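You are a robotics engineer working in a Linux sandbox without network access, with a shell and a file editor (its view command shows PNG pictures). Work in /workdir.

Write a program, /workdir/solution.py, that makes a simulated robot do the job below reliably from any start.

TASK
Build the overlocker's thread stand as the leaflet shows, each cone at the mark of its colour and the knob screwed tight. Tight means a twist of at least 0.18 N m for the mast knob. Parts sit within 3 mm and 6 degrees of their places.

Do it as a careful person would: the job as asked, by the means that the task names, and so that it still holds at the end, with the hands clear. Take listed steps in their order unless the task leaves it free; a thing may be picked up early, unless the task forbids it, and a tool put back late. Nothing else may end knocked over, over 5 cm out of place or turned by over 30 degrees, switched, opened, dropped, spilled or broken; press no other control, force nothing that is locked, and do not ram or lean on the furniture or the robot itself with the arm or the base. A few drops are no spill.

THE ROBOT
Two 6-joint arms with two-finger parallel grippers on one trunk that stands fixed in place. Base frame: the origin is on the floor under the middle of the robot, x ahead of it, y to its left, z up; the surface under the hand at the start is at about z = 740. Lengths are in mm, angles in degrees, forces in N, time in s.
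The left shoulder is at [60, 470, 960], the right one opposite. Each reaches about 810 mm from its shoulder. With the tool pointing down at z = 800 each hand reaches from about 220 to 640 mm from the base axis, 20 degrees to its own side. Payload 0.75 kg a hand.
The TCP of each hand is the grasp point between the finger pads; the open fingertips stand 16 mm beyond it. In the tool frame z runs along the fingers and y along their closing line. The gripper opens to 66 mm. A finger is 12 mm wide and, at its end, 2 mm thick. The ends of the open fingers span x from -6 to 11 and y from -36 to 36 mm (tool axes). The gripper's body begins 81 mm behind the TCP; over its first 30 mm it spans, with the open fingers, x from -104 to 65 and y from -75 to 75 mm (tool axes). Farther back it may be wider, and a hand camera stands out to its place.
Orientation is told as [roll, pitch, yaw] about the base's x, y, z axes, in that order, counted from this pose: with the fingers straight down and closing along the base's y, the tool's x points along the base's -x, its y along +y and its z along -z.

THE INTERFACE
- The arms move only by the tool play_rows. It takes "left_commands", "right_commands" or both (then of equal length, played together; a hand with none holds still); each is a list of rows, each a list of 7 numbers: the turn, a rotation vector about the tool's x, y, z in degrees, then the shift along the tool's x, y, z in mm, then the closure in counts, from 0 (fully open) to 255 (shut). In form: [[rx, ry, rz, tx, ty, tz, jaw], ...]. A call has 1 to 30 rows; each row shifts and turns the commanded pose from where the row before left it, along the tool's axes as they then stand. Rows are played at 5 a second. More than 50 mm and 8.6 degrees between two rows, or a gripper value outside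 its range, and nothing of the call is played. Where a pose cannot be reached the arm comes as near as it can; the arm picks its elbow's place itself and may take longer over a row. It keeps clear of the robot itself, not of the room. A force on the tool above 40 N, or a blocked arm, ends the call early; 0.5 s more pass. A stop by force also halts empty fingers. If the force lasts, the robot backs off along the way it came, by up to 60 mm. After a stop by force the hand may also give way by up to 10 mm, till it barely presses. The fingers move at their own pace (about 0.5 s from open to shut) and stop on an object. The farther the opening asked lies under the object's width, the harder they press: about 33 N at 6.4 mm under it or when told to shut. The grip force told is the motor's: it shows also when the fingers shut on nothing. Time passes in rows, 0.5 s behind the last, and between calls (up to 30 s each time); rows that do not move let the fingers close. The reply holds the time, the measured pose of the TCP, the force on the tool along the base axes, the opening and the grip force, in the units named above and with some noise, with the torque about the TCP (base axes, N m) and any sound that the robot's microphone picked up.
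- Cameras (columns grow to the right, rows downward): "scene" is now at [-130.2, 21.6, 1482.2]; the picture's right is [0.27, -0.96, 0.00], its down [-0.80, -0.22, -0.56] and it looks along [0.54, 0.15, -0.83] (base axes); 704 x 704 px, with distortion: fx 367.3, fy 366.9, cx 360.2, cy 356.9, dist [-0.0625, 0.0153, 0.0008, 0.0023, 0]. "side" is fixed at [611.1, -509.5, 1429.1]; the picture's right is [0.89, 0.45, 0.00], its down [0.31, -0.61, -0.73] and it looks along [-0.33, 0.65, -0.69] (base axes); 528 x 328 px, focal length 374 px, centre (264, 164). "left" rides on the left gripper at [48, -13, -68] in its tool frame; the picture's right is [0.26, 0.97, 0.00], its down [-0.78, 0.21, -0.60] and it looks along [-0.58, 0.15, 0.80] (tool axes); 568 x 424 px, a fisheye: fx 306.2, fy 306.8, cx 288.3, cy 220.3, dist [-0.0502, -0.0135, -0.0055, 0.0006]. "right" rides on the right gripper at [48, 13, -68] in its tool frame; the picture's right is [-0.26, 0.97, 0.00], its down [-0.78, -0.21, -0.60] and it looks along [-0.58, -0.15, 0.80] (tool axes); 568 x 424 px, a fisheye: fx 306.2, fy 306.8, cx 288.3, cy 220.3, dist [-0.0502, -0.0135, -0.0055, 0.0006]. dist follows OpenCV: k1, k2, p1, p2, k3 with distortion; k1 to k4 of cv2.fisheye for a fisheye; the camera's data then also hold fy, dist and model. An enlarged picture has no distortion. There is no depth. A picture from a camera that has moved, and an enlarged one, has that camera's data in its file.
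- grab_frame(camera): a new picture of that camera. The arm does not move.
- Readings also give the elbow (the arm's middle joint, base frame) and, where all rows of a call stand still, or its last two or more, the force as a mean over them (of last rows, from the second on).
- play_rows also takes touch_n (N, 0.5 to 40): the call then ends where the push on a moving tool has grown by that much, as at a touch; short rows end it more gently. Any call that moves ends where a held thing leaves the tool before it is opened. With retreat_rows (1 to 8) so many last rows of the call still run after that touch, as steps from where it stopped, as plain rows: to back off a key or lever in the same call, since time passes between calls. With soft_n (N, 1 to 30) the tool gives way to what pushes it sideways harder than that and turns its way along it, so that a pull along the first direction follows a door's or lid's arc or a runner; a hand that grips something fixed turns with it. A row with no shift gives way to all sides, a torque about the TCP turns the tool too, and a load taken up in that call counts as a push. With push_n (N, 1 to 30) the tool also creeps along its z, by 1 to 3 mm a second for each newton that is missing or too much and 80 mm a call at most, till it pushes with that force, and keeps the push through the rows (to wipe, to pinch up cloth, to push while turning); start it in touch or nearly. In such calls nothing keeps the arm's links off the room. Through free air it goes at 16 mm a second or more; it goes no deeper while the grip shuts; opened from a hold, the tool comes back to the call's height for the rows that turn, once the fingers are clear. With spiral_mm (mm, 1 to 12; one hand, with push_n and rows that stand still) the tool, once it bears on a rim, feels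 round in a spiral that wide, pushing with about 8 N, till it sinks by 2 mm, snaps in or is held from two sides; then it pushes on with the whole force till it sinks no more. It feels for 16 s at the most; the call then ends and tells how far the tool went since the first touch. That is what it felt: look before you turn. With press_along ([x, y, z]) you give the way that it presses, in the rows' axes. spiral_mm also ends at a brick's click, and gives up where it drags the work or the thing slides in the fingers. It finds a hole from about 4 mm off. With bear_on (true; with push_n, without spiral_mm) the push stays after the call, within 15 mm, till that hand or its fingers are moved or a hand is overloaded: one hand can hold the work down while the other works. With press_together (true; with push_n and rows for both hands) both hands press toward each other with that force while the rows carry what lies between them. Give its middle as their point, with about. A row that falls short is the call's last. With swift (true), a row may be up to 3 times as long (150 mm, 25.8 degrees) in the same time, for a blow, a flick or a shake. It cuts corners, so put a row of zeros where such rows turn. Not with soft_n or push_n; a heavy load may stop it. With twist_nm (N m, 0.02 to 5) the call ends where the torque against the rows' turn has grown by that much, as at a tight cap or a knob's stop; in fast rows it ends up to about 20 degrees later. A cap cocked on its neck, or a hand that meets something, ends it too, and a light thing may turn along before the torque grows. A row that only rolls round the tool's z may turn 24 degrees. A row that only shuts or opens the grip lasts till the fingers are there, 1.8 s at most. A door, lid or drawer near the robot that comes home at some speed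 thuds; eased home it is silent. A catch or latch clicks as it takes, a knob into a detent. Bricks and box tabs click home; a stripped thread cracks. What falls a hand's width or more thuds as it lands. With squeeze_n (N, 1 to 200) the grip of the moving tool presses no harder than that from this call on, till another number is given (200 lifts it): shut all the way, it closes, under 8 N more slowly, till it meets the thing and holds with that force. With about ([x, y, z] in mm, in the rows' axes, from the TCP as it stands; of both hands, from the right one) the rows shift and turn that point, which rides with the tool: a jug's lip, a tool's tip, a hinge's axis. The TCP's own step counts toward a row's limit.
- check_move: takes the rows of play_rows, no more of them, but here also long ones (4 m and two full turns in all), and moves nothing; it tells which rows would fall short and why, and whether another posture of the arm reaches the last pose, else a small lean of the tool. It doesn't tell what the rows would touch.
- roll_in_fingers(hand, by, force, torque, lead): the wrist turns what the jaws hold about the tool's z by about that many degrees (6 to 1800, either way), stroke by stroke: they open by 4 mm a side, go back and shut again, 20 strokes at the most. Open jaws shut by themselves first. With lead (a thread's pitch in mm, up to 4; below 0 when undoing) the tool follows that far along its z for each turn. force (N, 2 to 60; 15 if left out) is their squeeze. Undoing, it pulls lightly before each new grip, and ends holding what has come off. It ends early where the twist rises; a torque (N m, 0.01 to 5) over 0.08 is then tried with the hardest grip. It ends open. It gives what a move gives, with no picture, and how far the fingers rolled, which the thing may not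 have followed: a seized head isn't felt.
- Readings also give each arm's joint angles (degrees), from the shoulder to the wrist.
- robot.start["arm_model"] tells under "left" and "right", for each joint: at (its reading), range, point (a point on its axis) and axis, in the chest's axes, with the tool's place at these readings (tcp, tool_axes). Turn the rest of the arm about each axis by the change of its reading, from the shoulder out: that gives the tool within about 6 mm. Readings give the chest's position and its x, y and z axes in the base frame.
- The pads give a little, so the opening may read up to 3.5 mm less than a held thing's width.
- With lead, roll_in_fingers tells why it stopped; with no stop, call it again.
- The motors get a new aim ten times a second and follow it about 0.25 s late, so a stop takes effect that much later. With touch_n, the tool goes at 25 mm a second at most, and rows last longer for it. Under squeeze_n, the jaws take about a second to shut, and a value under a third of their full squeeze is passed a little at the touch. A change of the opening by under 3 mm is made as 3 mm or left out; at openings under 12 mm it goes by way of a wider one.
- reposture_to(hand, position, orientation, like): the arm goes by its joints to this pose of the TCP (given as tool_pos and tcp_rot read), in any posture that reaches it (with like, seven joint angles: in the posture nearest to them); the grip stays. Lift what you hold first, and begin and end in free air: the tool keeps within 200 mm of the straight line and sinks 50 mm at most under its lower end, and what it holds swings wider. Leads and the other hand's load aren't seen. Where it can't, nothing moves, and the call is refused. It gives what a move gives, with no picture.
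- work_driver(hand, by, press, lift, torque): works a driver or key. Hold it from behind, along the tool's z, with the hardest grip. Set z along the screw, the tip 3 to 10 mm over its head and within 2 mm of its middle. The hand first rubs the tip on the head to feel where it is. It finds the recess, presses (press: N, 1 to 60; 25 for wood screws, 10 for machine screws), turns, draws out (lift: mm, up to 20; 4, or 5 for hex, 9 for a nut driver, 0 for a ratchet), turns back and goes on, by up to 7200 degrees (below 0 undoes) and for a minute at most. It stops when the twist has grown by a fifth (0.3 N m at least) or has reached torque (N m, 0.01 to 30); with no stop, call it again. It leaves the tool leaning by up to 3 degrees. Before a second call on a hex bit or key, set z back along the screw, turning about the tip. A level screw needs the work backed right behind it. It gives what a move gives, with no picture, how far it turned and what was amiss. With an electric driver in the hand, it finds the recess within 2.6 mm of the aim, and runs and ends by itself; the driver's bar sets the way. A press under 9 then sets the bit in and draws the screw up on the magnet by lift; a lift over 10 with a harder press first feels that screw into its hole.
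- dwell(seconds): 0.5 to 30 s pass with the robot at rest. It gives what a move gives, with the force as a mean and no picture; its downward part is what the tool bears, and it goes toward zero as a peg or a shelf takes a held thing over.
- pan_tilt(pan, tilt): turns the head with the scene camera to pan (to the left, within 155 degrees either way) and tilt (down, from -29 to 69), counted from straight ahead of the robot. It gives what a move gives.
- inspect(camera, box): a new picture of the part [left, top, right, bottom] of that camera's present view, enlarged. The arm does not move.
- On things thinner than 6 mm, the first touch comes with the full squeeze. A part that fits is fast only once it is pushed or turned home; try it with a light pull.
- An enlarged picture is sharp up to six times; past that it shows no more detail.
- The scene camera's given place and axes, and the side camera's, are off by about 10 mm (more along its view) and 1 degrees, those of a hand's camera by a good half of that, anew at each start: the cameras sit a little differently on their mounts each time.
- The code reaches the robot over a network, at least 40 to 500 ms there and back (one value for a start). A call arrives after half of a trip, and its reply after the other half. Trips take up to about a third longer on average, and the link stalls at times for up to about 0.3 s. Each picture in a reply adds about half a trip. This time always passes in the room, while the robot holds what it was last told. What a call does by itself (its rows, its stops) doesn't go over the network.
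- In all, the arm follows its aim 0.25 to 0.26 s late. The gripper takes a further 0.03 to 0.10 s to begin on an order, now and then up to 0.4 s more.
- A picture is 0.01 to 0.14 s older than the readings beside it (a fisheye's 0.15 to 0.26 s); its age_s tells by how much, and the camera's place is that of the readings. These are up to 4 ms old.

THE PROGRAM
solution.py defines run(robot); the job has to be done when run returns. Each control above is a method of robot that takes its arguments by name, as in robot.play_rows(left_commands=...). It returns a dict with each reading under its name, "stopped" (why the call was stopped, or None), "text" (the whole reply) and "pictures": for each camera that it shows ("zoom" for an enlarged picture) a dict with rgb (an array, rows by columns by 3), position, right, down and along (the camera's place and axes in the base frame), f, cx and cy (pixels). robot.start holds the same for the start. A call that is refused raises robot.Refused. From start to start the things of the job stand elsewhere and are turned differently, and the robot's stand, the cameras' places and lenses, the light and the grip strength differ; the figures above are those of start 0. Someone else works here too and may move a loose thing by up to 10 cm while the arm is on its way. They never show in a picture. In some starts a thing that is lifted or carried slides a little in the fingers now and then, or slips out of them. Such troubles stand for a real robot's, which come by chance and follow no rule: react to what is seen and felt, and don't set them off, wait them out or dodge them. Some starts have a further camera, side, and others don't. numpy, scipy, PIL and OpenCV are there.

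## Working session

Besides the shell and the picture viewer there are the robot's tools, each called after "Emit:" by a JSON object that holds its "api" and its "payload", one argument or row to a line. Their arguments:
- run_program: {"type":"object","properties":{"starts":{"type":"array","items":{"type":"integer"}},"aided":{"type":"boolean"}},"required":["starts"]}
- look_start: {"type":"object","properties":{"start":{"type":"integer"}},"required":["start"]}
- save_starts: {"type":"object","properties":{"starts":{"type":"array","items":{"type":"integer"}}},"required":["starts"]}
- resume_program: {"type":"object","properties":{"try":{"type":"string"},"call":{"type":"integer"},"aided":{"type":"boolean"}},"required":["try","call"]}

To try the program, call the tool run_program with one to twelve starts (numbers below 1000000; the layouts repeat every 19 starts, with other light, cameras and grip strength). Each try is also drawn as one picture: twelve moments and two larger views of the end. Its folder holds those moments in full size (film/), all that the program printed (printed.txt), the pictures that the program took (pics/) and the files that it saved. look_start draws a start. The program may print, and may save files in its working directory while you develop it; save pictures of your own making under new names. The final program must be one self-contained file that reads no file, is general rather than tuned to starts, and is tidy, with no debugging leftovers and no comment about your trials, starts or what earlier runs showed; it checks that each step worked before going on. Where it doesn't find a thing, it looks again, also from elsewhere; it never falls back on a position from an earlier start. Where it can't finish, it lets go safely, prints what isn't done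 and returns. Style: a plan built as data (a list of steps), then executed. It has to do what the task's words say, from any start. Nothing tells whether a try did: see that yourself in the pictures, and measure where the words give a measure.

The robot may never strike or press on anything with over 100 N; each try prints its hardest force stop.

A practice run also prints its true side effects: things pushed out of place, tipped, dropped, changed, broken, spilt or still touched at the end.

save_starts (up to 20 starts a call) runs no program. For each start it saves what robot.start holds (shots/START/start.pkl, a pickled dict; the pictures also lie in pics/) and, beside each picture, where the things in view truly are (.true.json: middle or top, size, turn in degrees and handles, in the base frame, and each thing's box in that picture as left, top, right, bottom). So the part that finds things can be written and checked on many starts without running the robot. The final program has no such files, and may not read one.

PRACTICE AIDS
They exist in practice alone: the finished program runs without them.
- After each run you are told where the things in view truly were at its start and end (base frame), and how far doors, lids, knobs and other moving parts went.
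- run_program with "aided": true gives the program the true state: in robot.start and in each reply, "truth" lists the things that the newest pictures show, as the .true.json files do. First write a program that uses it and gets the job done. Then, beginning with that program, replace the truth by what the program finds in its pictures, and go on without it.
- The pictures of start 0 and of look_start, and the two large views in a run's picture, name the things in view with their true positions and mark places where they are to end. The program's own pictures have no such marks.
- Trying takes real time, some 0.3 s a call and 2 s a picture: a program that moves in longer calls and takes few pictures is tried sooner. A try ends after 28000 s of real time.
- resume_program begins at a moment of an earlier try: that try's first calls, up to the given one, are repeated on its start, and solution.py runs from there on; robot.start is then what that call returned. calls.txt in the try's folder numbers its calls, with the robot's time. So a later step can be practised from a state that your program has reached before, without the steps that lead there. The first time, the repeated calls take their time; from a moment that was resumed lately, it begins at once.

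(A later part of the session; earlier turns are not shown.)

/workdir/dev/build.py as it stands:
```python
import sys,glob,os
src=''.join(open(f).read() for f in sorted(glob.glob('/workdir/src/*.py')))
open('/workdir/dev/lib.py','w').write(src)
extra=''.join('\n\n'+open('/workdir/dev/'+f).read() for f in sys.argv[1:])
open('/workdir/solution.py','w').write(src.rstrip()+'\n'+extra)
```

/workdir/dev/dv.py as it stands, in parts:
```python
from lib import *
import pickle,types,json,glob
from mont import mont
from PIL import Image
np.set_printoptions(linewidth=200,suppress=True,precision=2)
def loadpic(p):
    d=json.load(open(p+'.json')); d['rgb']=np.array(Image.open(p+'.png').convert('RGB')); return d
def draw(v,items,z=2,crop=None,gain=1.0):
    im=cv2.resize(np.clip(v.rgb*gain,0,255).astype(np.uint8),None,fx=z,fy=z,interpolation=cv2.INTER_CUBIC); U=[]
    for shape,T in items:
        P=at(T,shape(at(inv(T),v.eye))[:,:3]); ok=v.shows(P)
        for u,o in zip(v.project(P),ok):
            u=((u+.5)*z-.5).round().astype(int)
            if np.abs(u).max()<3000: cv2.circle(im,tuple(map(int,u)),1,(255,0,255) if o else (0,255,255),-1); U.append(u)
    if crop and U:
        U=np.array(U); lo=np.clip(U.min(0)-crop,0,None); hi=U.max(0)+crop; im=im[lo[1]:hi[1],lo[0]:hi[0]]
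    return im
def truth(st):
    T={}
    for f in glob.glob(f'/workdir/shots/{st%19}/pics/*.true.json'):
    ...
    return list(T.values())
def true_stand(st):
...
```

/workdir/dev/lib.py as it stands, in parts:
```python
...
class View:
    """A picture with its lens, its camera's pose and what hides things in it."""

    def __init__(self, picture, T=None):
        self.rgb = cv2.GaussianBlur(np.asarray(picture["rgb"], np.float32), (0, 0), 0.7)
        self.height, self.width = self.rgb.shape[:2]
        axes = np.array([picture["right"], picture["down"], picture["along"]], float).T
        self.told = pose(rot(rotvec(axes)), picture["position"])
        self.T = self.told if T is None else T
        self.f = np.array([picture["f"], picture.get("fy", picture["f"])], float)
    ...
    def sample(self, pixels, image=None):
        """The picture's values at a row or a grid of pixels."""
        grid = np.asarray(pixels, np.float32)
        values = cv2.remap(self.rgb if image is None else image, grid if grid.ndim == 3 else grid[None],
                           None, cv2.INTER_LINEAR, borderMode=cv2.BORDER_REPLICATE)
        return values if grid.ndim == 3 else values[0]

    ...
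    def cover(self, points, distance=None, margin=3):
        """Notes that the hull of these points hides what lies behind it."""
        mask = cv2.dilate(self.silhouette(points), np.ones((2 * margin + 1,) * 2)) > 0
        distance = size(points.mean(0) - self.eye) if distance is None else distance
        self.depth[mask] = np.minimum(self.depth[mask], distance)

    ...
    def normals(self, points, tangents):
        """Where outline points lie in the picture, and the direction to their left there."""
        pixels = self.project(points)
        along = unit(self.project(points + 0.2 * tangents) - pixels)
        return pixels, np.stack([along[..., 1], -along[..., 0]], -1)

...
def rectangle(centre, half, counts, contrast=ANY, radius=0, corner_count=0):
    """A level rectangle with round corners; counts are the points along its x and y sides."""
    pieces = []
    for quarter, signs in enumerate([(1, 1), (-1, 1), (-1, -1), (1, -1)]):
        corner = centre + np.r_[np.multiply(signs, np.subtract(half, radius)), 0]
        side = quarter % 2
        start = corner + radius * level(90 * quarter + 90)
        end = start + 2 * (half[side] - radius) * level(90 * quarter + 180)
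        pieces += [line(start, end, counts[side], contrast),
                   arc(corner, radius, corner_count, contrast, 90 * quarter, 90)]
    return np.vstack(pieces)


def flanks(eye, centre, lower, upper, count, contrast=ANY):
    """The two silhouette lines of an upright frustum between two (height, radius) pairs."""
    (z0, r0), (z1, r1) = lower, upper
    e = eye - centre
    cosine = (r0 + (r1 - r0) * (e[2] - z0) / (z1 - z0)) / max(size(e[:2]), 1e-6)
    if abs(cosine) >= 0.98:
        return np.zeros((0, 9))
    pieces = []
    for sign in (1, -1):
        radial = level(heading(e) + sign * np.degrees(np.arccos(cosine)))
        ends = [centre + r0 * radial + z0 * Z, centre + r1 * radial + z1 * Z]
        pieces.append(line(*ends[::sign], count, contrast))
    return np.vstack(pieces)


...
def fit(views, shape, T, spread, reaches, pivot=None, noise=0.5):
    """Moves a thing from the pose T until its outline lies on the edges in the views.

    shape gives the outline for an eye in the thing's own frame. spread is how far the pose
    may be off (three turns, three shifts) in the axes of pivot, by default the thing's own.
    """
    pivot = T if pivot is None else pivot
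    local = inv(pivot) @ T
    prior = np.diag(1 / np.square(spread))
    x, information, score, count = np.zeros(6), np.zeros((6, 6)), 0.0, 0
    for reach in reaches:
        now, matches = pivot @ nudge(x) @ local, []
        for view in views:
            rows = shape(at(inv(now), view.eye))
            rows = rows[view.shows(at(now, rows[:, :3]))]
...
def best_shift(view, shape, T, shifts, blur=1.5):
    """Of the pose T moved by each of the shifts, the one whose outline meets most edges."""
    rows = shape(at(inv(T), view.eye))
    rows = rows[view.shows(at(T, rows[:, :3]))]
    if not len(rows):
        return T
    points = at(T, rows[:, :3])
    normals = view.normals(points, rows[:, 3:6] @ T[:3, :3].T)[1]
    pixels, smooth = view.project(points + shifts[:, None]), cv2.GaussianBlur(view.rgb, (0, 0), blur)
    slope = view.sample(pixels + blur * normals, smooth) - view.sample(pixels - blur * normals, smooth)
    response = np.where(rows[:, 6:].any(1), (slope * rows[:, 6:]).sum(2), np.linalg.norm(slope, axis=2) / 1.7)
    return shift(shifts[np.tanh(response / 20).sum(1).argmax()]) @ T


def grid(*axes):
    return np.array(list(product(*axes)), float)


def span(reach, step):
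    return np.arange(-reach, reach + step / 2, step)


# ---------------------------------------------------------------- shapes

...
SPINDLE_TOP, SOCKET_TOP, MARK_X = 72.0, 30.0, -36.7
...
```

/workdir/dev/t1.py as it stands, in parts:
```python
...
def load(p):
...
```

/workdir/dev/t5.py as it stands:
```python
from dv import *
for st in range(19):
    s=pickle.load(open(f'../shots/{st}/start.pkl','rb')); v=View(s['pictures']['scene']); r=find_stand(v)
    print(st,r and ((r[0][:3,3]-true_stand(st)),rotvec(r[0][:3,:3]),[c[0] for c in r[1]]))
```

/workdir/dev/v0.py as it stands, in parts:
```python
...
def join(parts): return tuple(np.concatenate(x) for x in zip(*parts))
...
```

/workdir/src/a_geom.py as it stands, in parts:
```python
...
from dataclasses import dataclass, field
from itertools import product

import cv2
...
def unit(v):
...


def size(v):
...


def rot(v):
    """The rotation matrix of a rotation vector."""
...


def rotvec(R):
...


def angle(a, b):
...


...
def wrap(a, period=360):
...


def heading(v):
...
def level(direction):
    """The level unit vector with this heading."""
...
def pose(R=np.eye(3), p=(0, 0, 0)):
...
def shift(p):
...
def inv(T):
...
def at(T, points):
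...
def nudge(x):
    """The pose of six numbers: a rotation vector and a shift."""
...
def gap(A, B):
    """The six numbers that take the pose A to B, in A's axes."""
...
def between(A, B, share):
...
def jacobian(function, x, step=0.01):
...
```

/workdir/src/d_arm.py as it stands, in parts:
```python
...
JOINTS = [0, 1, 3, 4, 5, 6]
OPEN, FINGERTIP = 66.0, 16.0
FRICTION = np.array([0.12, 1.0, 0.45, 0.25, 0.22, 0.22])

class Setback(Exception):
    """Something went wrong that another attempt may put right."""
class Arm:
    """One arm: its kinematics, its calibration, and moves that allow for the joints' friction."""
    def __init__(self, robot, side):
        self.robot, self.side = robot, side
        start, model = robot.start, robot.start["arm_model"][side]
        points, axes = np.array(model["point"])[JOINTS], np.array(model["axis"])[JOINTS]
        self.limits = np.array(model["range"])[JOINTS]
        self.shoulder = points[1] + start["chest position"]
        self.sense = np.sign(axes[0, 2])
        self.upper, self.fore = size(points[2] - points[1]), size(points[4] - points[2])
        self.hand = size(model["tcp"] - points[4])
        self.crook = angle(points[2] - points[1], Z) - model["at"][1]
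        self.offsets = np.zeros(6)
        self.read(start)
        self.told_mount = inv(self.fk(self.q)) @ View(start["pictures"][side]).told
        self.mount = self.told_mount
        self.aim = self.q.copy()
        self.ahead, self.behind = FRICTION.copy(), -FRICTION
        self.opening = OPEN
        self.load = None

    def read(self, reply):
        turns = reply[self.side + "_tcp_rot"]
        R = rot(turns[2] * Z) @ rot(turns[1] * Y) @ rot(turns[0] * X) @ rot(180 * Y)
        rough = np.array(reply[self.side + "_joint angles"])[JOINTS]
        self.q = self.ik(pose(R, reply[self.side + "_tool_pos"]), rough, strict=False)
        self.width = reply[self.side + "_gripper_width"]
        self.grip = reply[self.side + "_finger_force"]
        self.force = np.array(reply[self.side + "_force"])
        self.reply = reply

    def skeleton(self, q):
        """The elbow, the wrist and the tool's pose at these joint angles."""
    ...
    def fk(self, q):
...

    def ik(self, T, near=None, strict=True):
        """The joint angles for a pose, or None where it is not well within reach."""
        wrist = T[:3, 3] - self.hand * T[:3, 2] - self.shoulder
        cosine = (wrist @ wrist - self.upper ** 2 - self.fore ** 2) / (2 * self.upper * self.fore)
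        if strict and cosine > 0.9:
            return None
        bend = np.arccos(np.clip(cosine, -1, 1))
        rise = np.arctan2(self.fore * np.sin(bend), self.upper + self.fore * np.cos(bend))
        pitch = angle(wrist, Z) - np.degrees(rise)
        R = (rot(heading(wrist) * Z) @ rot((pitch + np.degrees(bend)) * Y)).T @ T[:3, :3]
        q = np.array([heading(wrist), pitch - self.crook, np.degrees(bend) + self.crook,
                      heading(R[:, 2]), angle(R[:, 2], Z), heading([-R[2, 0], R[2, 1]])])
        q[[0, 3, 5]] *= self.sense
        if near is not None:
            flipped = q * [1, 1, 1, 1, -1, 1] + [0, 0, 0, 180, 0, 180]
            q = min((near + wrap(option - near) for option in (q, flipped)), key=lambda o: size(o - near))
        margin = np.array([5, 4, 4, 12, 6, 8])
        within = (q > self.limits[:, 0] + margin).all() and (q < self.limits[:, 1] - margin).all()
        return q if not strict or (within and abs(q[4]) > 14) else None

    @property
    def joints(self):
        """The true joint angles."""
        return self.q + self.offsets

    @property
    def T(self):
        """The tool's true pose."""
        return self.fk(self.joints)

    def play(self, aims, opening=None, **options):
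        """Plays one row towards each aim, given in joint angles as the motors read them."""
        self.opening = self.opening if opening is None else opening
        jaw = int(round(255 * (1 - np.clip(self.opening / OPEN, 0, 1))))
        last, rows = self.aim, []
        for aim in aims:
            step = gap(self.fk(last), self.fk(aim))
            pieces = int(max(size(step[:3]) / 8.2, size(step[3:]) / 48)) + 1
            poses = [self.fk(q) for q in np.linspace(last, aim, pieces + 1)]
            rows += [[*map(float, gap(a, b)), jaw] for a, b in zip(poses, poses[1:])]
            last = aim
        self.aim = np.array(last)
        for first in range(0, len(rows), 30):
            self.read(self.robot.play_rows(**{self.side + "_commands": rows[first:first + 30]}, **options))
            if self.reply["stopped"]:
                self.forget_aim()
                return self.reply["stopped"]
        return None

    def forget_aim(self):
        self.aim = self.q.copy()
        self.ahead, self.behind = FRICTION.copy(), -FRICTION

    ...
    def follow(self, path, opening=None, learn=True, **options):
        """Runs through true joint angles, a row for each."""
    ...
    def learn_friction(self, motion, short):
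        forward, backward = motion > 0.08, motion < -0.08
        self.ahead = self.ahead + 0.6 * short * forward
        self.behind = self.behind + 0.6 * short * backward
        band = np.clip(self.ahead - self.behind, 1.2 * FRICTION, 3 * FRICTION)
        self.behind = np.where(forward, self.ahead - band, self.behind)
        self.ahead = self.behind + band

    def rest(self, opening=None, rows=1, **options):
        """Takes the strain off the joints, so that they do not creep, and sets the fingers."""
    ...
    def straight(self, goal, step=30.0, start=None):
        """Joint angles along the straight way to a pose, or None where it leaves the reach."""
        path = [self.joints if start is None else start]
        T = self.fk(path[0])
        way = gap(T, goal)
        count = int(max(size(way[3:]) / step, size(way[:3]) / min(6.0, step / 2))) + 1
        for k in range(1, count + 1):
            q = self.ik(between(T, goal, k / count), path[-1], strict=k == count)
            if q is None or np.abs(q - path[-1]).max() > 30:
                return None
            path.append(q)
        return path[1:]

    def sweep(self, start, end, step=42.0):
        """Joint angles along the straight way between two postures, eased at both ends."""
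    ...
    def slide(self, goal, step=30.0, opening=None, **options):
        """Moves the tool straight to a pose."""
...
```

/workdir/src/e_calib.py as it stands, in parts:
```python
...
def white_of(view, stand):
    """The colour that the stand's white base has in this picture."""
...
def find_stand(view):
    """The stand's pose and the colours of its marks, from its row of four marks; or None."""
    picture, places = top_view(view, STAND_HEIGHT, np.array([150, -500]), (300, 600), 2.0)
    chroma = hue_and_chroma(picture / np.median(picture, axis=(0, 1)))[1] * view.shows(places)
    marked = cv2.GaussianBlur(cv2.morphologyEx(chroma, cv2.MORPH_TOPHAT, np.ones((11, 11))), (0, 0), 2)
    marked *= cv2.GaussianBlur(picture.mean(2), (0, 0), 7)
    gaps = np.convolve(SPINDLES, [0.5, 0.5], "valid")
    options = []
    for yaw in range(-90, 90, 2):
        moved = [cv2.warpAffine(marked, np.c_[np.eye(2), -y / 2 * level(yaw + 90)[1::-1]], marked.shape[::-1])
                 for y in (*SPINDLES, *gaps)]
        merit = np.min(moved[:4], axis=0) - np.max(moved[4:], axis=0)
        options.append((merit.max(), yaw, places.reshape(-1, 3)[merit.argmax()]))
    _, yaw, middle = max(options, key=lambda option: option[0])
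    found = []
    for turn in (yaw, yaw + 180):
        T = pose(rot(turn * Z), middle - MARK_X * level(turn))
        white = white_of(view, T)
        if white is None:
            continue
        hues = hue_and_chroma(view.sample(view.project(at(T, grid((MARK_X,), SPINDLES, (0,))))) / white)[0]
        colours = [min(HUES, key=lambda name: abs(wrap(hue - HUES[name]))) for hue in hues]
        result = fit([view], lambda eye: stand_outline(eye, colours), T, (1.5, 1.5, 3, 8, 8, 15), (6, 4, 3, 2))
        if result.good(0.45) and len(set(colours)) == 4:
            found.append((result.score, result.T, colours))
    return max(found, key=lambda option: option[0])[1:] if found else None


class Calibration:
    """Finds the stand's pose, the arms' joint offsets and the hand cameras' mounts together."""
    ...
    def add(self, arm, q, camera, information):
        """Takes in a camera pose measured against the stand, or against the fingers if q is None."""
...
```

```bash
cd /workdir; python3 - <<'E'
p='src/a_geom.py'; s=open(p).read()
s=s.replace("from itertools import product\n","from functools import cached_property\nfrom itertools import product\n")
s+='''def grid(*axes):
    return np.array(list(product(*axes)), float)


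def span(reach, step):
    return np.arange(-reach, reach + step / 2, step)


'''
open(p,'w').write(s)
E
cat > src/b_vision.py <<'E'
# ---------------------------------------------------------------- pictures

BRIGHT, DARK, ANY = np.full(3, 1 / 3), np.full(3, -1 / 3), np.zeros(3)


class View:
    """A picture with its lens, its camera's pose and what hides things in it."""

    def __init__(self, picture, correction=np.eye(4)):
        self.rgb = cv2.GaussianBlur(np.asarray(picture["rgb"], np.float32), (0, 0), 0.7)
        self.height, self.width = self.rgb.shape[:2]
        axes = np.array([picture["right"], picture["down"], picture["along"]], float).T
        self.told = pose(rot(rotvec(axes)), picture["position"])
        self.T = correction @ self.told
        self.f = np.array([picture["f"], picture.get("fy", picture["f"])], float)
        self.centre = np.array([picture["cx"], picture["cy"]], float) - 0.5
        self.k = np.array(picture.get("dist", np.zeros(5)), float)
        self.fisheye = picture.get("model") == "fisheye"
        self.grain = max(0.4, float(np.median(np.abs(self.rgb[::4, 2:] - self.rgb[::4, :-2]))) / 2)
        self.softened = {}
        self.uncover()

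    @property
    def eye(self):
        return self.T[:3, 3]

    def project(self, points):
        x, y, z = np.moveaxis(at(inv(self.T), points), -1, 0)
        k = self.k
        if self.fisheye:
            r = np.maximum(np.hypot(x, y), 1e-9)
            t = np.minimum(np.arctan2(r, z), 1.4)
            gain = t * np.polyval([*k[::-1], 1], t * t) / r
            u, v = x * gain, y * gain
        else:
            x, y = np.clip([x, y] / np.maximum(z, 1e-3), -4, 4)
            r2 = x * x + y * y
            gain = 1 + r2 * (k[0] + r2 * (k[1] + r2 * k[4]))
            u = x * gain + 2 * k[2] * x * y + k[3] * (r2 + 2 * x * x)
            v = y * gain + 2 * k[3] * x * y + k[2] * (r2 + 2 * y * y)
        return np.stack([u, v], -1) * self.f + self.centre

    def on_level(self, pixels, z):
        """Where the rays through these pixels meet the level z."""
        flat = (np.asarray(pixels, float).reshape(-1, 1, 2) - self.centre) / self.f
        undistort = cv2.fisheye.undistortPoints if self.fisheye else cv2.undistortPoints
        rays = np.c_[undistort(flat, np.eye(3), self.k)[:, 0], np.ones(len(flat))] @ self.T[:3, :3].T
        return self.eye + rays * (z - self.eye[2]) / np.minimum(rays[:, 2:], -1e-3)

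    def scale(self, point):
        """Pixels to the millimetre at a point."""
        return self.f[0] / size(point - self.eye)

    def sample(self, pixels, image=None):
        """The picture's values at a row or a grid of pixels."""
        places = np.asarray(pixels, np.float32)
        values = cv2.remap(self.rgb if image is None else image, places if places.ndim == 3 else places[None],
                           None, cv2.INTER_LINEAR, borderMode=cv2.BORDER_REPLICATE)
        return values if places.ndim == 3 else values[0]

    def soft(self, blur):
        if blur not in self.softened:
            self.softened[blur] = cv2.GaussianBlur(self.rgb, (0, 0), blur)
        return self.softened[blur]

    def silhouette(self, points, margin=0):
        mask = np.zeros(self.depth.shape, np.uint8)
        points = points[at(inv(self.T), points)[:, 2] > 5]
        if len(points):
            hull = cv2.convexHull(self.project(points).round().astype(np.int32))
            cv2.polylines(cv2.fillConvexPoly(mask, hull, 1), [hull], True, 1, 2 * margin + 1)
        return mask > 0

    def uncover(self):
        self.depth = np.full((self.height, self.width), np.inf, np.float32)
        if self.fisheye:
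            v, u = np.ogrid[:self.height, :self.width]
            self.depth[np.hypot(u - self.centre[0], v - self.centre[1]) > 0.96 * self.f[0]] = 0

    def cover(self, points, distance=None, margin=3):
        """Notes that the hull of these points hides what lies behind it."""
        mask = self.silhouette(points, margin)
        distance = size(points.mean(0) - self.eye) if distance is None else distance
        self.depth[mask] = np.minimum(self.depth[mask], distance)

    def shows(self, points, margin=3):
        pixels = self.project(points)
        inner = np.clip(pixels, margin, [self.width - 1 - margin, self.height - 1 - margin])
        depth = self.depth[inner[..., 1].astype(int), inner[..., 0].astype(int)]
        return (pixels == inner).all(-1) & (np.linalg.norm(points - self.eye, axis=-1) < depth)

    def normals(self, points, tangents):
        """Where outline points lie in the picture, and the direction to their left there."""
        pixels = self.project(points)
        along = unit(self.project(points + 0.2 * tangents) - pixels)
        return pixels, np.stack([along[..., 1], -along[..., 0]], -1)

    def edges(self, pixels, normals, contrast, reach):
        """The offset of the best edge within reach along each normal, and how far to trust it."""
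        step = max(0.5, reach / 20)
        offsets = np.arange(-reach - 2 * step, reach + 2.1 * step, step)
        across = pixels[:, None] + normals[:, None] * offsets[None, :, None]
        along = normals[:, None, ::-1] * [1.2, -1.2]
        profile = sum(self.sample(across + k * along) for k in (-1, 0, 1)) / 3
        response = strength((profile[:, 2:] - profile[:, :-2]) / (2 * step), contrast[:, None])
        before, here, after = response[:, :-2], response[:, 1:-1], response[:, 2:]
        offsets = offsets[2:-2]
        merit = np.sqrt(np.maximum(here, 0)) * np.exp(-0.5 * (offsets / reach) ** 2)
        merit *= (here >= before) & (here >= after)
        best = np.arange(len(pixels)), merit.argmax(1)
        bend = np.minimum(before[best] - 2 * here[best] + after[best], -1e-6)
        exact = offsets[best[1]] + step * np.clip(0.5 * (before[best] - after[best]) / bend, -1, 1)
        return exact, np.clip((here[best] / self.grain - 2) / 6, 0, 1) * (merit[best] > 0)


def strength(slope, contrast):
    """How strongly a change of colour has the expected contrast, or any if none is expected."""
    return np.where(contrast.any(-1), (slope * contrast).sum(-1), np.linalg.norm(slope, axis=-1) / 1.7)


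# An outline is an array with a row for each point: its place, its tangent, and the weights
# of red, green and blue by which the picture is brighter to its left than to its right.

def outline(points, tangents, contrast):
    return np.c_[points, np.broadcast_to(tangents, points.shape), np.broadcast_to(contrast, points.shape)]


def line(a, b, count, contrast=ANY, margin=0.1):
    a, b = np.array(a, float), np.array(b, float)
    shares = np.linspace(margin, 1 - margin, count)[:, None]
    return outline(a + (b - a) * shares, unit(b - a), contrast)


def ring(count, start=0, sweep=360):
    a = np.radians(start + sweep * (np.arange(count) + 0.5) / max(count, 1))
    return np.c_[np.cos(a), np.sin(a), np.zeros(count)]


def arc(centre, radius, count, contrast=ANY, start=0, sweep=360):
    radial = ring(count, start, sweep)
    return outline(np.asarray(centre) + radius * radial, np.cross(Z, radial), contrast)


def rectangle(centre, half, counts, contrast=ANY, radius=0, corner_count=0):
    """A level rectangle with round corners; counts are the points along its x and y sides."""
    pieces = []
    for quarter, signs in enumerate([(1, 1), (-1, 1), (-1, -1), (1, -1)]):
        corner = centre + np.r_[np.multiply(signs, np.subtract(half, radius)), 0]
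        side = quarter % 2
        start = corner + radius * level(90 * quarter + 90)
        end = start + 2 * (half[side] - radius) * level(90 * quarter + 180)
        pieces += [line(start, end, counts[side], contrast),
                   arc(corner, radius, corner_count, contrast, 90 * quarter, 90)]
    return np.vstack(pieces)


def flanks(eye, centre, lower, upper, count, contrast=ANY):
    """The two silhouette lines of an upright frustum between two (height, radius) pairs."""
    (z0, r0), (z1, r1) = lower, upper
    e = eye - centre
    cosine = (r0 + (r1 - r0) * (e[2] - z0) / (z1 - z0)) / max(size(e[:2]), 1e-6)
    if abs(cosine) >= 0.98:
        return np.zeros((0, 9))
    pieces = []
    for sign in (1, -1):
        radial = level(heading(e) + sign * np.degrees(np.arccos(cosine)))
        ends = [centre + r0 * radial + z0 * Z, centre + r1 * radial + z1 * Z]
        pieces.append(line(*ends[::sign], count, contrast))
    return np.vstack(pieces)


@dataclass
class Fit:
    T: np.ndarray
    score: float = 0.0
    count: int = 0
    information: np.ndarray = None

    def good(self, score=0.55, count=20):
        return self.score >= score and self.count >= count


def fit(views, shape, T, spread, reach, pivot=None, noise=0.5):
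    """Moves a thing from the pose T until its outline lies on the edges in the views.

    shape gives the outline for an eye in the thing's own frame. spread is how far the pose
    may be off (three turns, three shifts) in the axes of pivot, by default the thing's own.
    Edges are sought within reach pixels at first, and then ever nearer.
    """
    pivot = T if pivot is None else pivot
    local = inv(pivot) @ T
    prior = np.diag(1 / np.square(spread))
    x, information, score, count = np.zeros(6), np.zeros((6, 6)), 0.0, 0
    for reach in np.geomspace(reach, 4 * noise, 3 + int(2.5 * np.log(max(1, reach / 4 / noise)))):
        now, matches = pivot @ nudge(x) @ local, []
        for view in views:
            rows = shape(at(inv(now), view.eye))
            rows = rows[view.shows(at(now, rows[:, :3]))]
            if len(rows):
                pixels, normals = view.normals(at(now, rows[:, :3]), rows[:, 3:6] @ now[:3, :3].T)
                offsets, weight = view.edges(pixels, normals, rows[:, 6:], reach)
                matches.append((view, rows[:, :3], pixels + normals * offsets[:, None], normals, weight))
        if not matches:
            return Fit(T)
        weight = np.concatenate([match[4] for match in matches])

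        def misses(x):
            moved = pivot @ nudge(x) @ local
            return np.concatenate([((view.project(at(moved, points)) - pixels) * normals).sum(1)
                                   for view, points, pixels, normals, _ in matches])

        miss, J = jacobian(misses, x)
        for _ in range(4):
            trust = weight / (1 + (4 * miss / reach) ** 2) / (reach / 2) ** 2
            information = J.T @ (J * trust[:, None])
            step = -np.linalg.solve(information + prior, J.T @ (trust * miss) + prior @ x)
            x, miss = x + step, miss + J @ step
        score, count = float(np.mean((np.abs(miss) < 2.5 * noise) & (weight > 0.1))), len(miss)
    return Fit(pivot @ nudge(x) @ local, score, count, information)


def best_shift(view, shape, T, shifts, blur=1.5):
    """Of the pose T moved by each of the shifts, the one whose outline meets most edges."""
    rows = shape(at(inv(T), view.eye))
    if not len(rows):
        return Fit(T)
    points = at(T, rows[:, :3])
    normals = blur * view.normals(points, rows[:, 3:6] @ T[:3, :3].T)[1]
    points = points + shifts[:, None]
    pixels, shown = view.project(points), view.shows(points)
    slope = view.sample(pixels + normals, view.soft(blur)) - view.sample(pixels - normals, view.soft(blur))
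    merit = np.where(shown, np.tanh(strength(slope, rows[:, 6:]) / 16), 0.15).mean(1)
    best = merit.argmax()
    return Fit(shift(shifts[best]) @ T, float(merit[best]), int(shown[best].sum()))


E
cat > src/c_shapes.py <<'E'
# ---------------------------------------------------------------- shapes

def box_distance(beyond):
    return np.linalg.norm(np.maximum(beyond, 0), axis=-1) + np.minimum(beyond.max(-1), 0)


class Lathe:
    """A round part. Its profile runs from foot to top as (height, radius, contrast of the face above)."""

    def __init__(self, foot, profile, bores):
        self.levels = np.array([row[:2] for row in profile], float)
        self.paints = [foot] + [row[2] for row in profile]
        self.bores = bores
        self.height, self.radius = self.levels.max(0)
        rise, growth = np.diff(self.levels, axis=0).T
        self.slopes = np.vstack([[0, -1], unit(np.c_[rise, -growth]), [0, 1]])
        heights = np.linspace(0, self.height, int(self.height / 9) + 2)
        self.hull = np.vstack([r * ring(24) + z * Z for z, r in self.levels])
        self.skin = np.vstack([self.radius_at(z) * ring(24) + z * Z for z in heights])
        self.middle, self.half = self.height / 2 * Z, np.array([self.radius, self.radius, self.height / 2])

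    def radius_at(self, z):
        return np.interp(z, *self.levels.T)

    def distance(self, points):
        r, z = np.hypot(points[..., 0], points[..., 1]), points[..., 2]
        return box_distance(np.stack([r - self.radius_at(z), np.abs(z - self.height / 2) - self.height / 2], -1))

    def outline(self, eye):
        pieces = []
        for k, (z, r) in enumerate(self.levels):
            rows = arc(z * Z, r, int(r * 1.5) + 12)
            sight = unit(eye - rows[:, :3])
            radial = np.cross(rows[:, 3:6], Z)
            below, above = [((a * radial + b * Z) * sight).sum(1) for a, b in self.slopes[k:k + 2]]
            rows[:, 6:] = np.outer(above > 0, self.paints[k + 1]) - np.outer(below > 0, self.paints[k])
            crease = (above > 0) & (below > 0)
            keep = (np.maximum(above, below) > 0.03) & (~crease | rows[:, 6:].any(1))
            pieces.append(rows[keep])
        for lower, upper, paint in zip(self.levels, self.levels[1:], self.paints[1:]):
            if upper[0] - lower[0] > 10:
                pieces.append(flanks(eye, np.zeros(3), lower, upper, int((upper[0] - lower[0]) / 4), paint))
        for z, facing, (radius, contrast) in zip((0, self.height), (-1, 1), self.bores):
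            if radius and facing * unit(eye - z * Z)[2] > 0.2:
                pieces.append(arc(z * Z, radius, int(radius) + 12, facing * contrast))
        return np.vstack(pieces)


class Prism:
    """A thing made of boxes (centre, half sizes), with the outline of its details."""

    def __init__(self, boxes, paint=ANY, details=None):
        self.boxes, self.paint, self.details = np.array(boxes, float), paint, details
        corners = np.vstack([centre + half * grid(*[(-1, 1)] * 3) for centre, half in self.boxes])
        self.middle, self.half = (corners.max(0) + corners.min(0)) / 2, np.ptp(corners, axis=0) / 2
        self.height = corners[:, 2].max()

    @cached_property
    def skin(self):
        return np.vstack([centre + grid(*[np.linspace(-h, h, int(h / 4) + 2) for h in half])
                          for centre, half in self.boxes])

    @property
    def hull(self):
        return self.skin

    def distance(self, points):
        return np.min([box_distance(np.abs(points - centre) - half) for centre, half in self.boxes], axis=0)

    def outline(self, eye):
        return np.vstack([box_outline(eye, *self.boxes[0], self.paint), self.details(eye)])


def box_outline(eye, centre, half, paint=ANY):
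    """A box's silhouette, and its creases too where no contrast is expected."""
    pieces = [np.zeros((0, 9))]
    faces = [sign * axis for axis in np.eye(3) for sign in (1, -1)]
    facing = [unit(eye - centre - half * face) @ face for face in faces]
    for (a, seen), (b, other) in product(zip(faces, facing), repeat=2):
        if a @ b == 0 and seen > 0 and (other < 0 or 0.15 < other < seen and not paint.any()):
            middle, reach = centre + half * (a + b), half * np.cross(a, b)
            pieces.append(line(middle - reach, middle + reach, int(size(reach) / 5) + 4, paint, 1.5 / (size(reach) + 5)))
    return np.vstack(pieces)


# The stand's frame lies in the middle of its base's top, with the colour marks towards -x.
STAND_HEIGHT = 763.0
SPINDLES = (123.0, 48.0, -48.0, -123.0)
SPINDLE_TOP, SOCKET_TOP, BOARD_TOP, TABLE_TOP = 70.0, 30.0, -14.0, -23.0
MARKS = grid((-37,), SPINDLES, (0.8,))
BOARD_CENTRE, BOARD_HALF = np.array([-65.0, 0.0, BOARD_TOP]), np.array([160.0, 390.0])
HUES = {"yellow": 48, "green": 122, "red": 0, "blue": 222}
TINTS = {"yellow": np.array([0.5, 0.3, -0.8]), "green": np.array([-0.45, 0.8, -0.35]),
         "red": np.array([0.8, -0.4, -0.4]), "blue": np.array([-0.6, -0.2, 0.8])}

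GROUND = Prism([(BOARD_CENTRE - 20 * Z, (*BOARD_HALF, 20)), ((0, 0, TABLE_TOP - 200), (900, 1500, 200)),
                ((0, 0, -7), (47, 162, 7))])
POSTS = Prism([((0, 0, SOCKET_TOP / 2), (11.5, 11.5, SOCKET_TOP / 2))]
              + [((0, y, SPINDLE_TOP / 2), (3, 3, SPINDLE_TOP / 2)) for y in SPINDLES])
RESTS = Prism([((x, y, BOARD_TOP + 5), (16, 6, 5)) for x in (-105, -177) for y in (-70, 70)])
WALL = Prism([((0, 800, 400), (900, 200, 500))])
LEAFLET, LEAFLET_POSE = Prism([((40, 0, 160), (40, 235, 160))]), pose(rot(18 * Y), (115, 0, TABLE_TOP))
PLATFORM = Prism([((-20, 0, 822), (199, 640, 15))])


def stand_outline(eye, colours, bare=SPINDLES):
    """The marks, the socket, the bare spindles and the far edges of the base and the board."""
    pieces = [rectangle(SOCKET_TOP * Z, (6.4, 6.4), (5, 5), DARK),
              rectangle(SOCKET_TOP * Z, (11.35, 11.35), (4, 4), BRIGHT)]
    pieces += [rectangle(mark, (4.85, 16), (0, 6), TINTS[colour] + DARK, 4.85, 3)
               for mark, colour in zip(MARKS, colours)]
    for y in bare:
        pieces += [flanks(eye, y * Y, (15, 2.95), (SPINDLE_TOP - 3, 2.95), 5),
                   arc(y * Y + (SPINDLE_TOP - 1) * Z, 2.7, 3, ANY, heading(eye - y * Y) + 120, 120)]
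    for rim in (rectangle(-0.6 * Z, (46.8, 161.7), (8, 30), BRIGHT, 14.2, 3),
                rectangle(BOARD_CENTRE, BOARD_HALF, (12, 24), np.array([-0.7, -0.3, 0]))):
        inward = np.cross(Z, rim[:, 3:6])
        pieces.append(rim[(unit(eye - rim[:, :3]) * inward).sum(1) > -0.03])
    return np.vstack(pieces)


def cone_shape(tint):
    return Lathe(ANY, [(0, 26.3, ANY), (10, 26.3, tint), (15.5, 28.5, tint), (90, 20, tint), (96, 13.7, ANY),
                       (105, 12.1, BRIGHT)], [(24, ANY), (9.7, DARK)])


def mast_details(eye):
    tenon = box_outline(eye, 195 * Z, np.array([4, 4, 5.0]))
    return np.vstack([tenon[np.abs(tenon[:, 5]) > 0.5], flanks(eye, np.zeros(3), (202, 2.6), (212, 2.6), 5)])


def bar_details(eye):
    if eye[2] < 12:
        return np.zeros((0, 9))
    eyelets = [arc(y * Y + 12.3 * Z, r, 10, contrast) for y in SPINDLES for r, contrast in ((5.3, BRIGHT), (2.5, DARK))]
    return np.vstack(eyelets)


PAD = Lathe(DARK, [(0, 26, DARK), (1, 27, DARK), (8, 27, DARK), (9, 26, DARK)], [(3.4, DARK)] * 2)
INSERT = Lathe(ANY, [(0, 21.5, ANY), (38.5, 17.5, ANY), (40, 16.55, BRIGHT)], [(3.55, DARK)] * 2)
KNOB = Lathe(TINTS["red"], [(z, r, TINTS["red"]) for z, r in ((0, 9), (6, 14.6), (18, 14.6), (20, 12.7))],
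             [(3, DARK), (0, ANY)])
MAST = Prism([((0, 0, 95.5), (6, 6, 94.5)), ((0, 0, 201.5), (4, 4, 11.5))], ANY, mast_details)
BAR = Prism([((0, 0, 6), (10, 135, 6))], DARK, bar_details)

# The gripper, in the tool's frame. A finger's sections are (z, least x, most x, inner y, outer y).
OPEN = 66.0
FINGER = np.array([(16, -1.5, 8.5, 0, 2), (0, -7.5, 12.5, 1.3, 8), (-20, -15.5, 17.5, 3.3, 17.5),
                   (-40, -23.5, 26, 5.5, 25.5), (-50, -26, 29, 6, 28), (-73, -19, 21, 7, 28)])
BODY = np.vstack([np.c_[grid((-7, 9), span(65, 13), (-86,)), np.full(22, 15)],
                  [(53, -13, -81, 13), (53, 13, -81, 13), (34, 0, -85, 10), (-30, 0, -97, 14),
                   (-55, 0, -122, 22), (-86, 0, -116, 32), (-5, 0, -120, 32), (0, 0, -160, 42)]])


def finger_points(width, side):
    heights = np.linspace(16, -73, 16)
    sections = np.array([np.interp(-heights, -FINGER[:, 0], column) for column in FINGER[:, 1:].T]).T
    return np.vstack([grid(np.linspace(x0, x1, int((x1 - x0) / 9) + 2), side * (width / 2 + np.array(ys)), (z,))
                      for z, (x0, x1, *ys) in zip(heights, sections)])


def gripper_balls(width):
    """The gripper as balls (x, y, z, radius)."""
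    fingers = np.vstack([finger_points(width, side) for side in (1, -1)])
    return np.vstack([np.c_[fingers, np.zeros(len(fingers))], BODY])


def finger_outline(width):
    pieces = []
    for side in (1, -1):
        edge = np.array([[14.1, 14.8, -14], [8.5, 0.3, 16], [-1.5, -0.1, 15], [-15.8, 4.0, -24]])
        edge = ((edge + width / 2 * Y) * [1, side, 1])[::side]
        pieces += [line(a, b, count, DARK, margin)
                   for a, b, count, margin in zip(edge, edge[1:], (10, 5, 10), (0.12, 0.25, 0.12))]
    return np.vstack(pieces)


E
python3 - <<'E'
p='/workdir/src/d_arm.py'; s=open(p).read()
s=s.replace("OPEN, FINGERTIP = 66.0, 16.0\nFRICTION = np.array([0.12, 1.0, 0.45, 0.25, 0.22, 0.22])","FRICTION = np.array([0.07, 1.0, 0.4, 0.15, 0.15, 0.1])")
s=s.replace('''        rough = np.array(reply[self.side + "_joint angles"])[JOINTS]
        self.q = self.ik(pose(R, reply[self.side + "_tool_pos"]), rough, strict=False)
''','''        self.q = self.ik(pose(R, reply[self.side + "_tool_pos"]), strict=False)
''')
s=s.replace("def ik(self, T, near=None, strict=True):","def ik(self, T, strict=True):")
s=s.replace('''        if near is not None:
            flipped = q * [1, 1, 1, 1, -1, 1] + [0, 0, 0, 180, 0, 180]
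            q = min((near + wrap(option - near) for option in (q, flipped)), key=lambda o: size(o - near))
''','')
s=s.replace("(within and abs(q[4]) > 14)","(within and q[4] > 18)")
s=s.replace("cosine > 0.9:","cosine > 0.95:")
s=s.replace("q = self.ik(between(T, goal, k / count), path[-1], strict=k == count)","q = self.ik(between(T, goal, k / count), strict=k == count)")
s=s.replace("0.6 * short","0.5 * short")
s=s.replace('''    def play(self, aims''','''    def balls(self, q, gripper):
        """The forearm and the gripper, given as balls in the tool's frame, at these joint angles."""
        elbow, wrist, T = self.skeleton(q)
        return np.vstack([np.c_[np.linspace(wrist, elbow, 7), np.full(7, 42)],
                          np.c_[at(T, gripper[:, :3]), gripper[:, 3]]])

    def play(self, aims''')
open(p,'w').write(s)
p='/workdir/src/e_calib.py'; s=open(p).read()
s=s.replace("middle - MARK_X * level(turn))","middle - MARKS[0, 0] * level(turn))").replace("at(T, grid((MARK_X,), SPINDLES, (0,)))","at(T, MARKS)").replace("(6, 4, 3, 2))","6)")
open(p,'w').write(s)
E
cat > src/f_scene.py <<'E'
# ---------------------------------------------------------------- the scene

FAR = 40.0


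class Scene:
    """Where the stand and the parts are, and how much room that leaves."""

    def __init__(self, stand, colours):
        self.stand, self.colours, self.parts = stand, colours, []

    def fixtures(self):
        return [(POSTS, self.stand), (RESTS, self.stand), (WALL, self.stand),
                (LEAFLET, self.stand @ LEAFLET_POSE), (PLATFORM, np.eye(4))]

    def known(self, but=None):
        return [part for part in self.parts if part.T is not None and not part.holder and part is not but]

    def things(self, but=None):
        return self.fixtures() + [(part.shape, part.T) for part in self.known(but)]

    def ground(self):
        return [(GROUND, self.stand)]


def room(balls, things):
    """How far each set of balls (x, y, z, radius) keeps off the things, up to FAR."""
    centres, radii = balls[..., :3], balls[..., 3]
    least = np.full(radii.shape, FAR)
    low, high = centres.reshape(-1, 3).min(0), centres.reshape(-1, 3).max(0)
    for shape, T in things:
        middle = at(T, shape.middle)
        if size(middle - np.clip(middle, low, high)) < size(shape.half) + radii.max() + FAR:
            local = at(inv(T), centres)
            near = (np.abs(local - shape.middle) - shape.half).max(-1) < radii + FAR
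            least[near] = np.minimum(least[near], shape.distance(local[near]) - radii[near])
    return least.min(-1)


def tool_turn(yaw, tilt=0):
    """The tool pointing down, turned by yaw and leant about its closing line, away from its camera."""
    return rot(yaw * Z) @ rot((180 - tilt) * Y)


def strain(arm, q):
    """How awkward a posture is."""
    return (max(0, 55 - q[2]) / 12) ** 2 + (max(0, 40 - q[4]) / 12) ** 2 + (q[3] / 80) ** 2 + (q[5] / 150) ** 2


def raised(arm, q, lift):
    """The posture with the tool as it is but higher, and drawn in as far as the reach needs."""
    _, wrist, T = arm.skeleton(q)
    reach = wrist + lift * Z - arm.shoulder
    reach[:2] *= min(1, np.sqrt(max(570 ** 2 - reach[2] ** 2, 1)) / size(reach[:2]))
    higher = arm.ik(shift(arm.shoulder + reach - wrist) @ T)
    return higher if higher is not None and np.abs(higher - q).max() < 90 else q - [0, lift / 8, 0, 0, 0, 0]


def route(scene, arm, goal, margin=20.0):
    """The lowest way to a posture, as a list of postures, that keeps clear of everything."""
    gripper, things = gripper_balls(max(arm.width, arm.opening)), scene.things() + scene.ground()
    if arm.load:
        skin = at(arm.load.held, arm.load.shape.skin)
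        gripper = np.vstack([gripper, np.c_[skin, np.zeros(len(skin))]])

    def clear(postures):
        return room(np.array([arm.balls(q, gripper) for q in postures]), things).min()

    start = arm.joints
    need = min(margin, clear([start, goal]) - 2)
    ways = []
    for first, second in sorted(product((0, 35, 70, 120, 180, 250), repeat=2), key=sum):
        stops = [start] + [raised(arm, q, lift) for q, lift in ((start, first), (goal, second)) if lift] + [goal]
        ways.append((min(clear(arm.sweep(a, b, 14)) for a, b in zip(stops, stops[1:])), stops))
        if ways[-1][0] >= need:
            break
    free, stops = max(ways, key=lambda way: way[0])
    if free < min(need, 5):
        raise Setback(f"the {arm.side} arm has no clear way")
    return stops[1:]


def vantage(scene, arm, target, distance, tried=(), floor=0):
    """A posture from which the hand's camera sees a point, turned unlike those tried; or None."""
    sight = arm.mount[:3, :3] @ unit([0, -0.17, 1])
    gripper, things = gripper_balls(OPEN), scene.things() + scene.ground()
    options = []
    for yaw, tilt in grid(range(0, 360, 20), (-25, -10, 5, 20, 35)):
        R = tool_turn(yaw, tilt)
        T = pose(R, target - R @ (distance * sight + arm.mount[:3, 3]))
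        q = arm.ik(T)
        if q is not None and T[2, 3] > floor:
            alike = sum(6 * np.exp(-(size(gap(T, arm.fk(other))[:3]) / 55) ** 2) for other in tried)
            travel = np.abs(q - arm.joints).max() / 120
            options.append((strain(arm, q) + (angle(R @ sight, -Z) / 28) ** 2 + alike + travel, q))
    for _, q in sorted(options, key=lambda option: option[0]):
        if room(arm.balls(q, gripper), things) > 25:
            return q
    return None


E
cat > src/h_cell.py <<'E'
# ---------------------------------------------------------------- looking and moving

OVERHEAD = 905.0
SIDES = {"left": 1, "right": -1}


class Cell:
    """The robot at the table: it moves its arms clear of things and keeps the scene up to date."""

    def __init__(self, robot):
        self.robot = robot
        self.arms = [Arm(robot, side) for side in SIDES]
        self.whites = {}
        self.scene = self.calibration = None

    def park(self, arm):
        place = arm.shoulder + [270, -20 * SIDES[arm.side], 110]
        goal = arm.ik(pose(tool_turn(0), place))
        if np.abs(goal - arm.joints).max() > 3:
            self.travel(arm, goal)

    def travel(self, arm, goal, opening=None):
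        if arm.lost:
            arm.find_aim()
        stops = route(self.scene, arm, goal) if self.scene else [goal]
        path = [q for a, b in zip([arm.joints] + stops, stops) for q in arm.sweep(a, b)]
        if arm.follow(path, opening, learn=False):
            raise Setback(f"the {arm.side} arm was stopped on its way")

    def move(self, arm, goal, opening=None):
        """Takes an arm to a posture, with the other one out of its way."""
        self.park(self.arms[arm is self.arms[0]])
        self.travel(arm, goal, opening)

    def picture(self, arm, box=None):
        """A picture from a hand's camera, or an enlarged part of it, in its true place."""
        if box is None:
            picture = self.robot.grab_frame(camera=arm.side)["pictures"][arm.side]
        else:
            picture = self.robot.inspect(camera=arm.side, box=box)["pictures"]["zoom"]
        view = View(picture, arm.correction)
        if box is None:
            arm.q = arm.ik(view.told @ inv(arm.told_mount), strict=False)
        return view

    def mask(self, arm, view, but=None):
        """Notes in a view what the fingers, the platform and the other parts hide."""
        view.uncover()
        for side in (1, -1):
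            view.cover(at(arm.T, finger_points(arm.width, side)), 0, int(view.f[0] / 80))
        if but is not None and but.holder:
            return
        if arm.load:
            view.cover(at(arm.T @ arm.load.held, arm.load.shape.hull), 0, 8)
        edge = PLATFORM.middle + PLATFORM.half * [1, 0, 1]
        for y in span(560, 80):
            view.cover(edge + grid((-150, -50, 0), (y - 40, y, y + 40), (-30, 0)), size(edge + y * Y - view.eye) - 40)
        for part in self.scene.known(but):
            view.cover(at(part.T, part.shape.hull))

    def stand_shape(self, eye):
        return stand_outline(eye, self.scene.colours)

    def find_stand(self):
        """Looks for the stand with the head, turning it until the stand shows."""
        found = find_stand(View(self.robot.start["pictures"]["scene"]))
        for pan in (20, 0, 40, -20):
            if found:
                break
            for arm in self.arms:
                self.park(arm)
            self.robot.pan_tilt(pan=pan, tilt=52)
            found = find_stand(View(self.robot.grab_frame(camera="scene")["pictures"]["scene"]))
        if not found:
            raise Setback("the stand is not in sight")
        self.calibration = Calibration(self.arms, found[0])
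        self.scene = Scene(self.calibration.stand, found[1])

    def sight_fingers(self, arm):
        """Measures where a hand's camera sits, from the fingers in its picture."""
        view = self.picture(arm)
        view.T = arm.mount

        def shape(_):
            return finger_outline(arm.width)

        rough = best_shift(view, shape, np.eye(4), grid(span(13.5, 1.5), span(12, 1.5), span(18, 2)))
        seen = fit([view], shape, rough.T, (0.6, 0.6, 0.6, 4, 4, 4), 5, view.T)
        if seen.good(0.7, 30):
            self.calibration.add(arm, None, inv(seen.T) @ view.T, seen.information)
        return seen.good(0.7, 30)

    def sight_stand(self, arm, view, doubt=1.0):
        """Improves the calibration from the stand in a hand's picture."""
        self.mask(arm, view)
        T = self.scene.stand
        if doubt > 10:
            found = find_stand(view)
            T = found[0] if found else best_shift(view, self.stand_shape, T, grid(*[span(40, 2)] * 2, (0,)), 3).T
        spread = min(doubt, 8) * np.array([0.25, 0.25, 0.35, 1, 1, 1])
        seen = fit([view], self.stand_shape, T, 3 * spread, 3 + 1.4 * min(doubt, 8), view.T)
        if not seen.good(0.6, 70):
            return False
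        self.calibration.add(arm, arm.q, inv(seen.T) @ view.T, seen.information)
        self.scene.stand, view.T = self.calibration.stand, arm.correction @ view.told
        self.whites.setdefault(arm, white_of(view, self.scene.stand))
        return True

    def calibrate(self, arm, count):
        """Looks at the fingers and the stand from several postures, until the arm is calibrated."""
        tried, fingers, sightings = [], 0, 0
        while (sightings < count or fingers < 2) and len(tried) < count + 5:
            target = at(self.scene.stand, (-20, 0 if arm.side == "left" else -80, 0))
            goal = vantage(self.scene, arm, target, 290 if arm.side == "left" else 380, tried, OVERHEAD)
            if goal is None:
                break
            tried.append(goal)
            self.move(arm, goal, (44, OPEN)[fingers > 0])
            arm.rest()
            if fingers < 2:
                fingers += self.sight_fingers(arm)
            sightings += self.sight_stand(arm, self.picture(arm), (40, 6, 3)[min(sightings, 2)])
        if sightings < 2 or not fingers:
            raise Setback(f"the {arm.side} hand's camera could not be calibrated")


E
python3 - <<'E'
p='/workdir/src/d_arm.py'; s=open(p).read()
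s=s.replace('''        self.load = None
''','''        self.load = None
        self.lost = False
''')
s=s.replace('''    def forget_aim(self):
        self.aim = self.q.copy()
''','''    def find_aim(self):
        """In free air, gives the motors a known aim again."""
        position, turns = self.reply[self.side + "_tool_pos"], self.reply[self.side + "_tcp_rot"]
        self.read(self.reply)
        self.aim, self.lost = self.q.copy(), False
        self.read(self.robot.reposture_to(hand=self.side, position=position, orientation=turns,
                                          like=self.reply[self.side + "_joint angles"]))

    def forget_aim(self):
        self.aim, self.lost = self.q.copy(), True
''')
s=s.replace('''    def balls(self''','''    @property
    def correction(self):
        """What takes the camera's told pose to its true one."""
        return self.T @ self.mount @ inv(self.fk(self.q) @ self.told_mount)

    def balls(self''')
open(p,'w').write(s)
E
cd dev; python3 build.py; python3 t5.py | cut -c1-60 | grep -c None
cat > explore5.py <<'E'
import pickle, time
def run(robot):
    c=Cell(robot); L,R=c.arms; log=[]; t0=time.process_time()
    op=c.picture
    def picture(arm,box=None):
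        g=robot.grab_frame(camera=arm.side); pic=g['pictures'][arm.side]; v=View(pic,arm.correction)
        arm.q=arm.ik(v.told@inv(arm.told_mount),strict=False); log.append((arm.side,arm.q,arm.width,pic)); return v
    c.picture=picture
    os_=c.sight_stand; out=[]
    def ss(arm,view,doubt=1.0):
        r=os_(arm,view,doubt); out.append(arm.side[0]+str(int(r))); return r
    c.sight_stand=ss
    c.find_stand(); c.calibrate(L,6)
    for d in ((-140,0,0),(-60,270,0),(60,430,0),(-130,430,0)):
        q=vantage(c.scene,L,at(c.scene.stand,d),330,(),OVERHEAD)
        if q is None: print('none',d); continue
        c.move(L,q); L.rest(); c.sight_stand(L,c.picture(L))
    c.calibrate(R,3)
    for d in ((0,-330,0),(-140,-300,0)):
        q=vantage(c.scene,R,at(c.scene.stand,d),330,(),OVERHEAD)
        if q is None: print('none',d); continue
        c.move(R,q); R.rest(); c.sight_stand(R,c.picture(R))
    # does reposture_to set the aim?
    G=R.T; R.play([R.aim+[0,0,0,0,2,0]]); R.forget_aim(); t=R.reply['time']; R.find_aim(); dt=R.reply['time']-t; e=[]
    for d in ((0,0,10),(0,0,-10),(10,0,0),(-10,0,0)):
        R.slide(shift(d)@G,learn=False); e.append(R.joints-R.ik(shift(d)@G))
    print(' '.join(out),c.scene.stand[:3,3].round(1),round(time.process_time()-t0),np.mean(e,0).round(1),round(dt,1))
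    pickle.dump(dict(start=robot.start,log=log,stand=c.scene.stand,x=c.calibration.x,arms={a.side:(a.offsets,a.mount,c.whites.get(a)) for a in c.arms}),open('log.pkl','wb'))
E
python3 build.py explore5.py
```

```text
0
```

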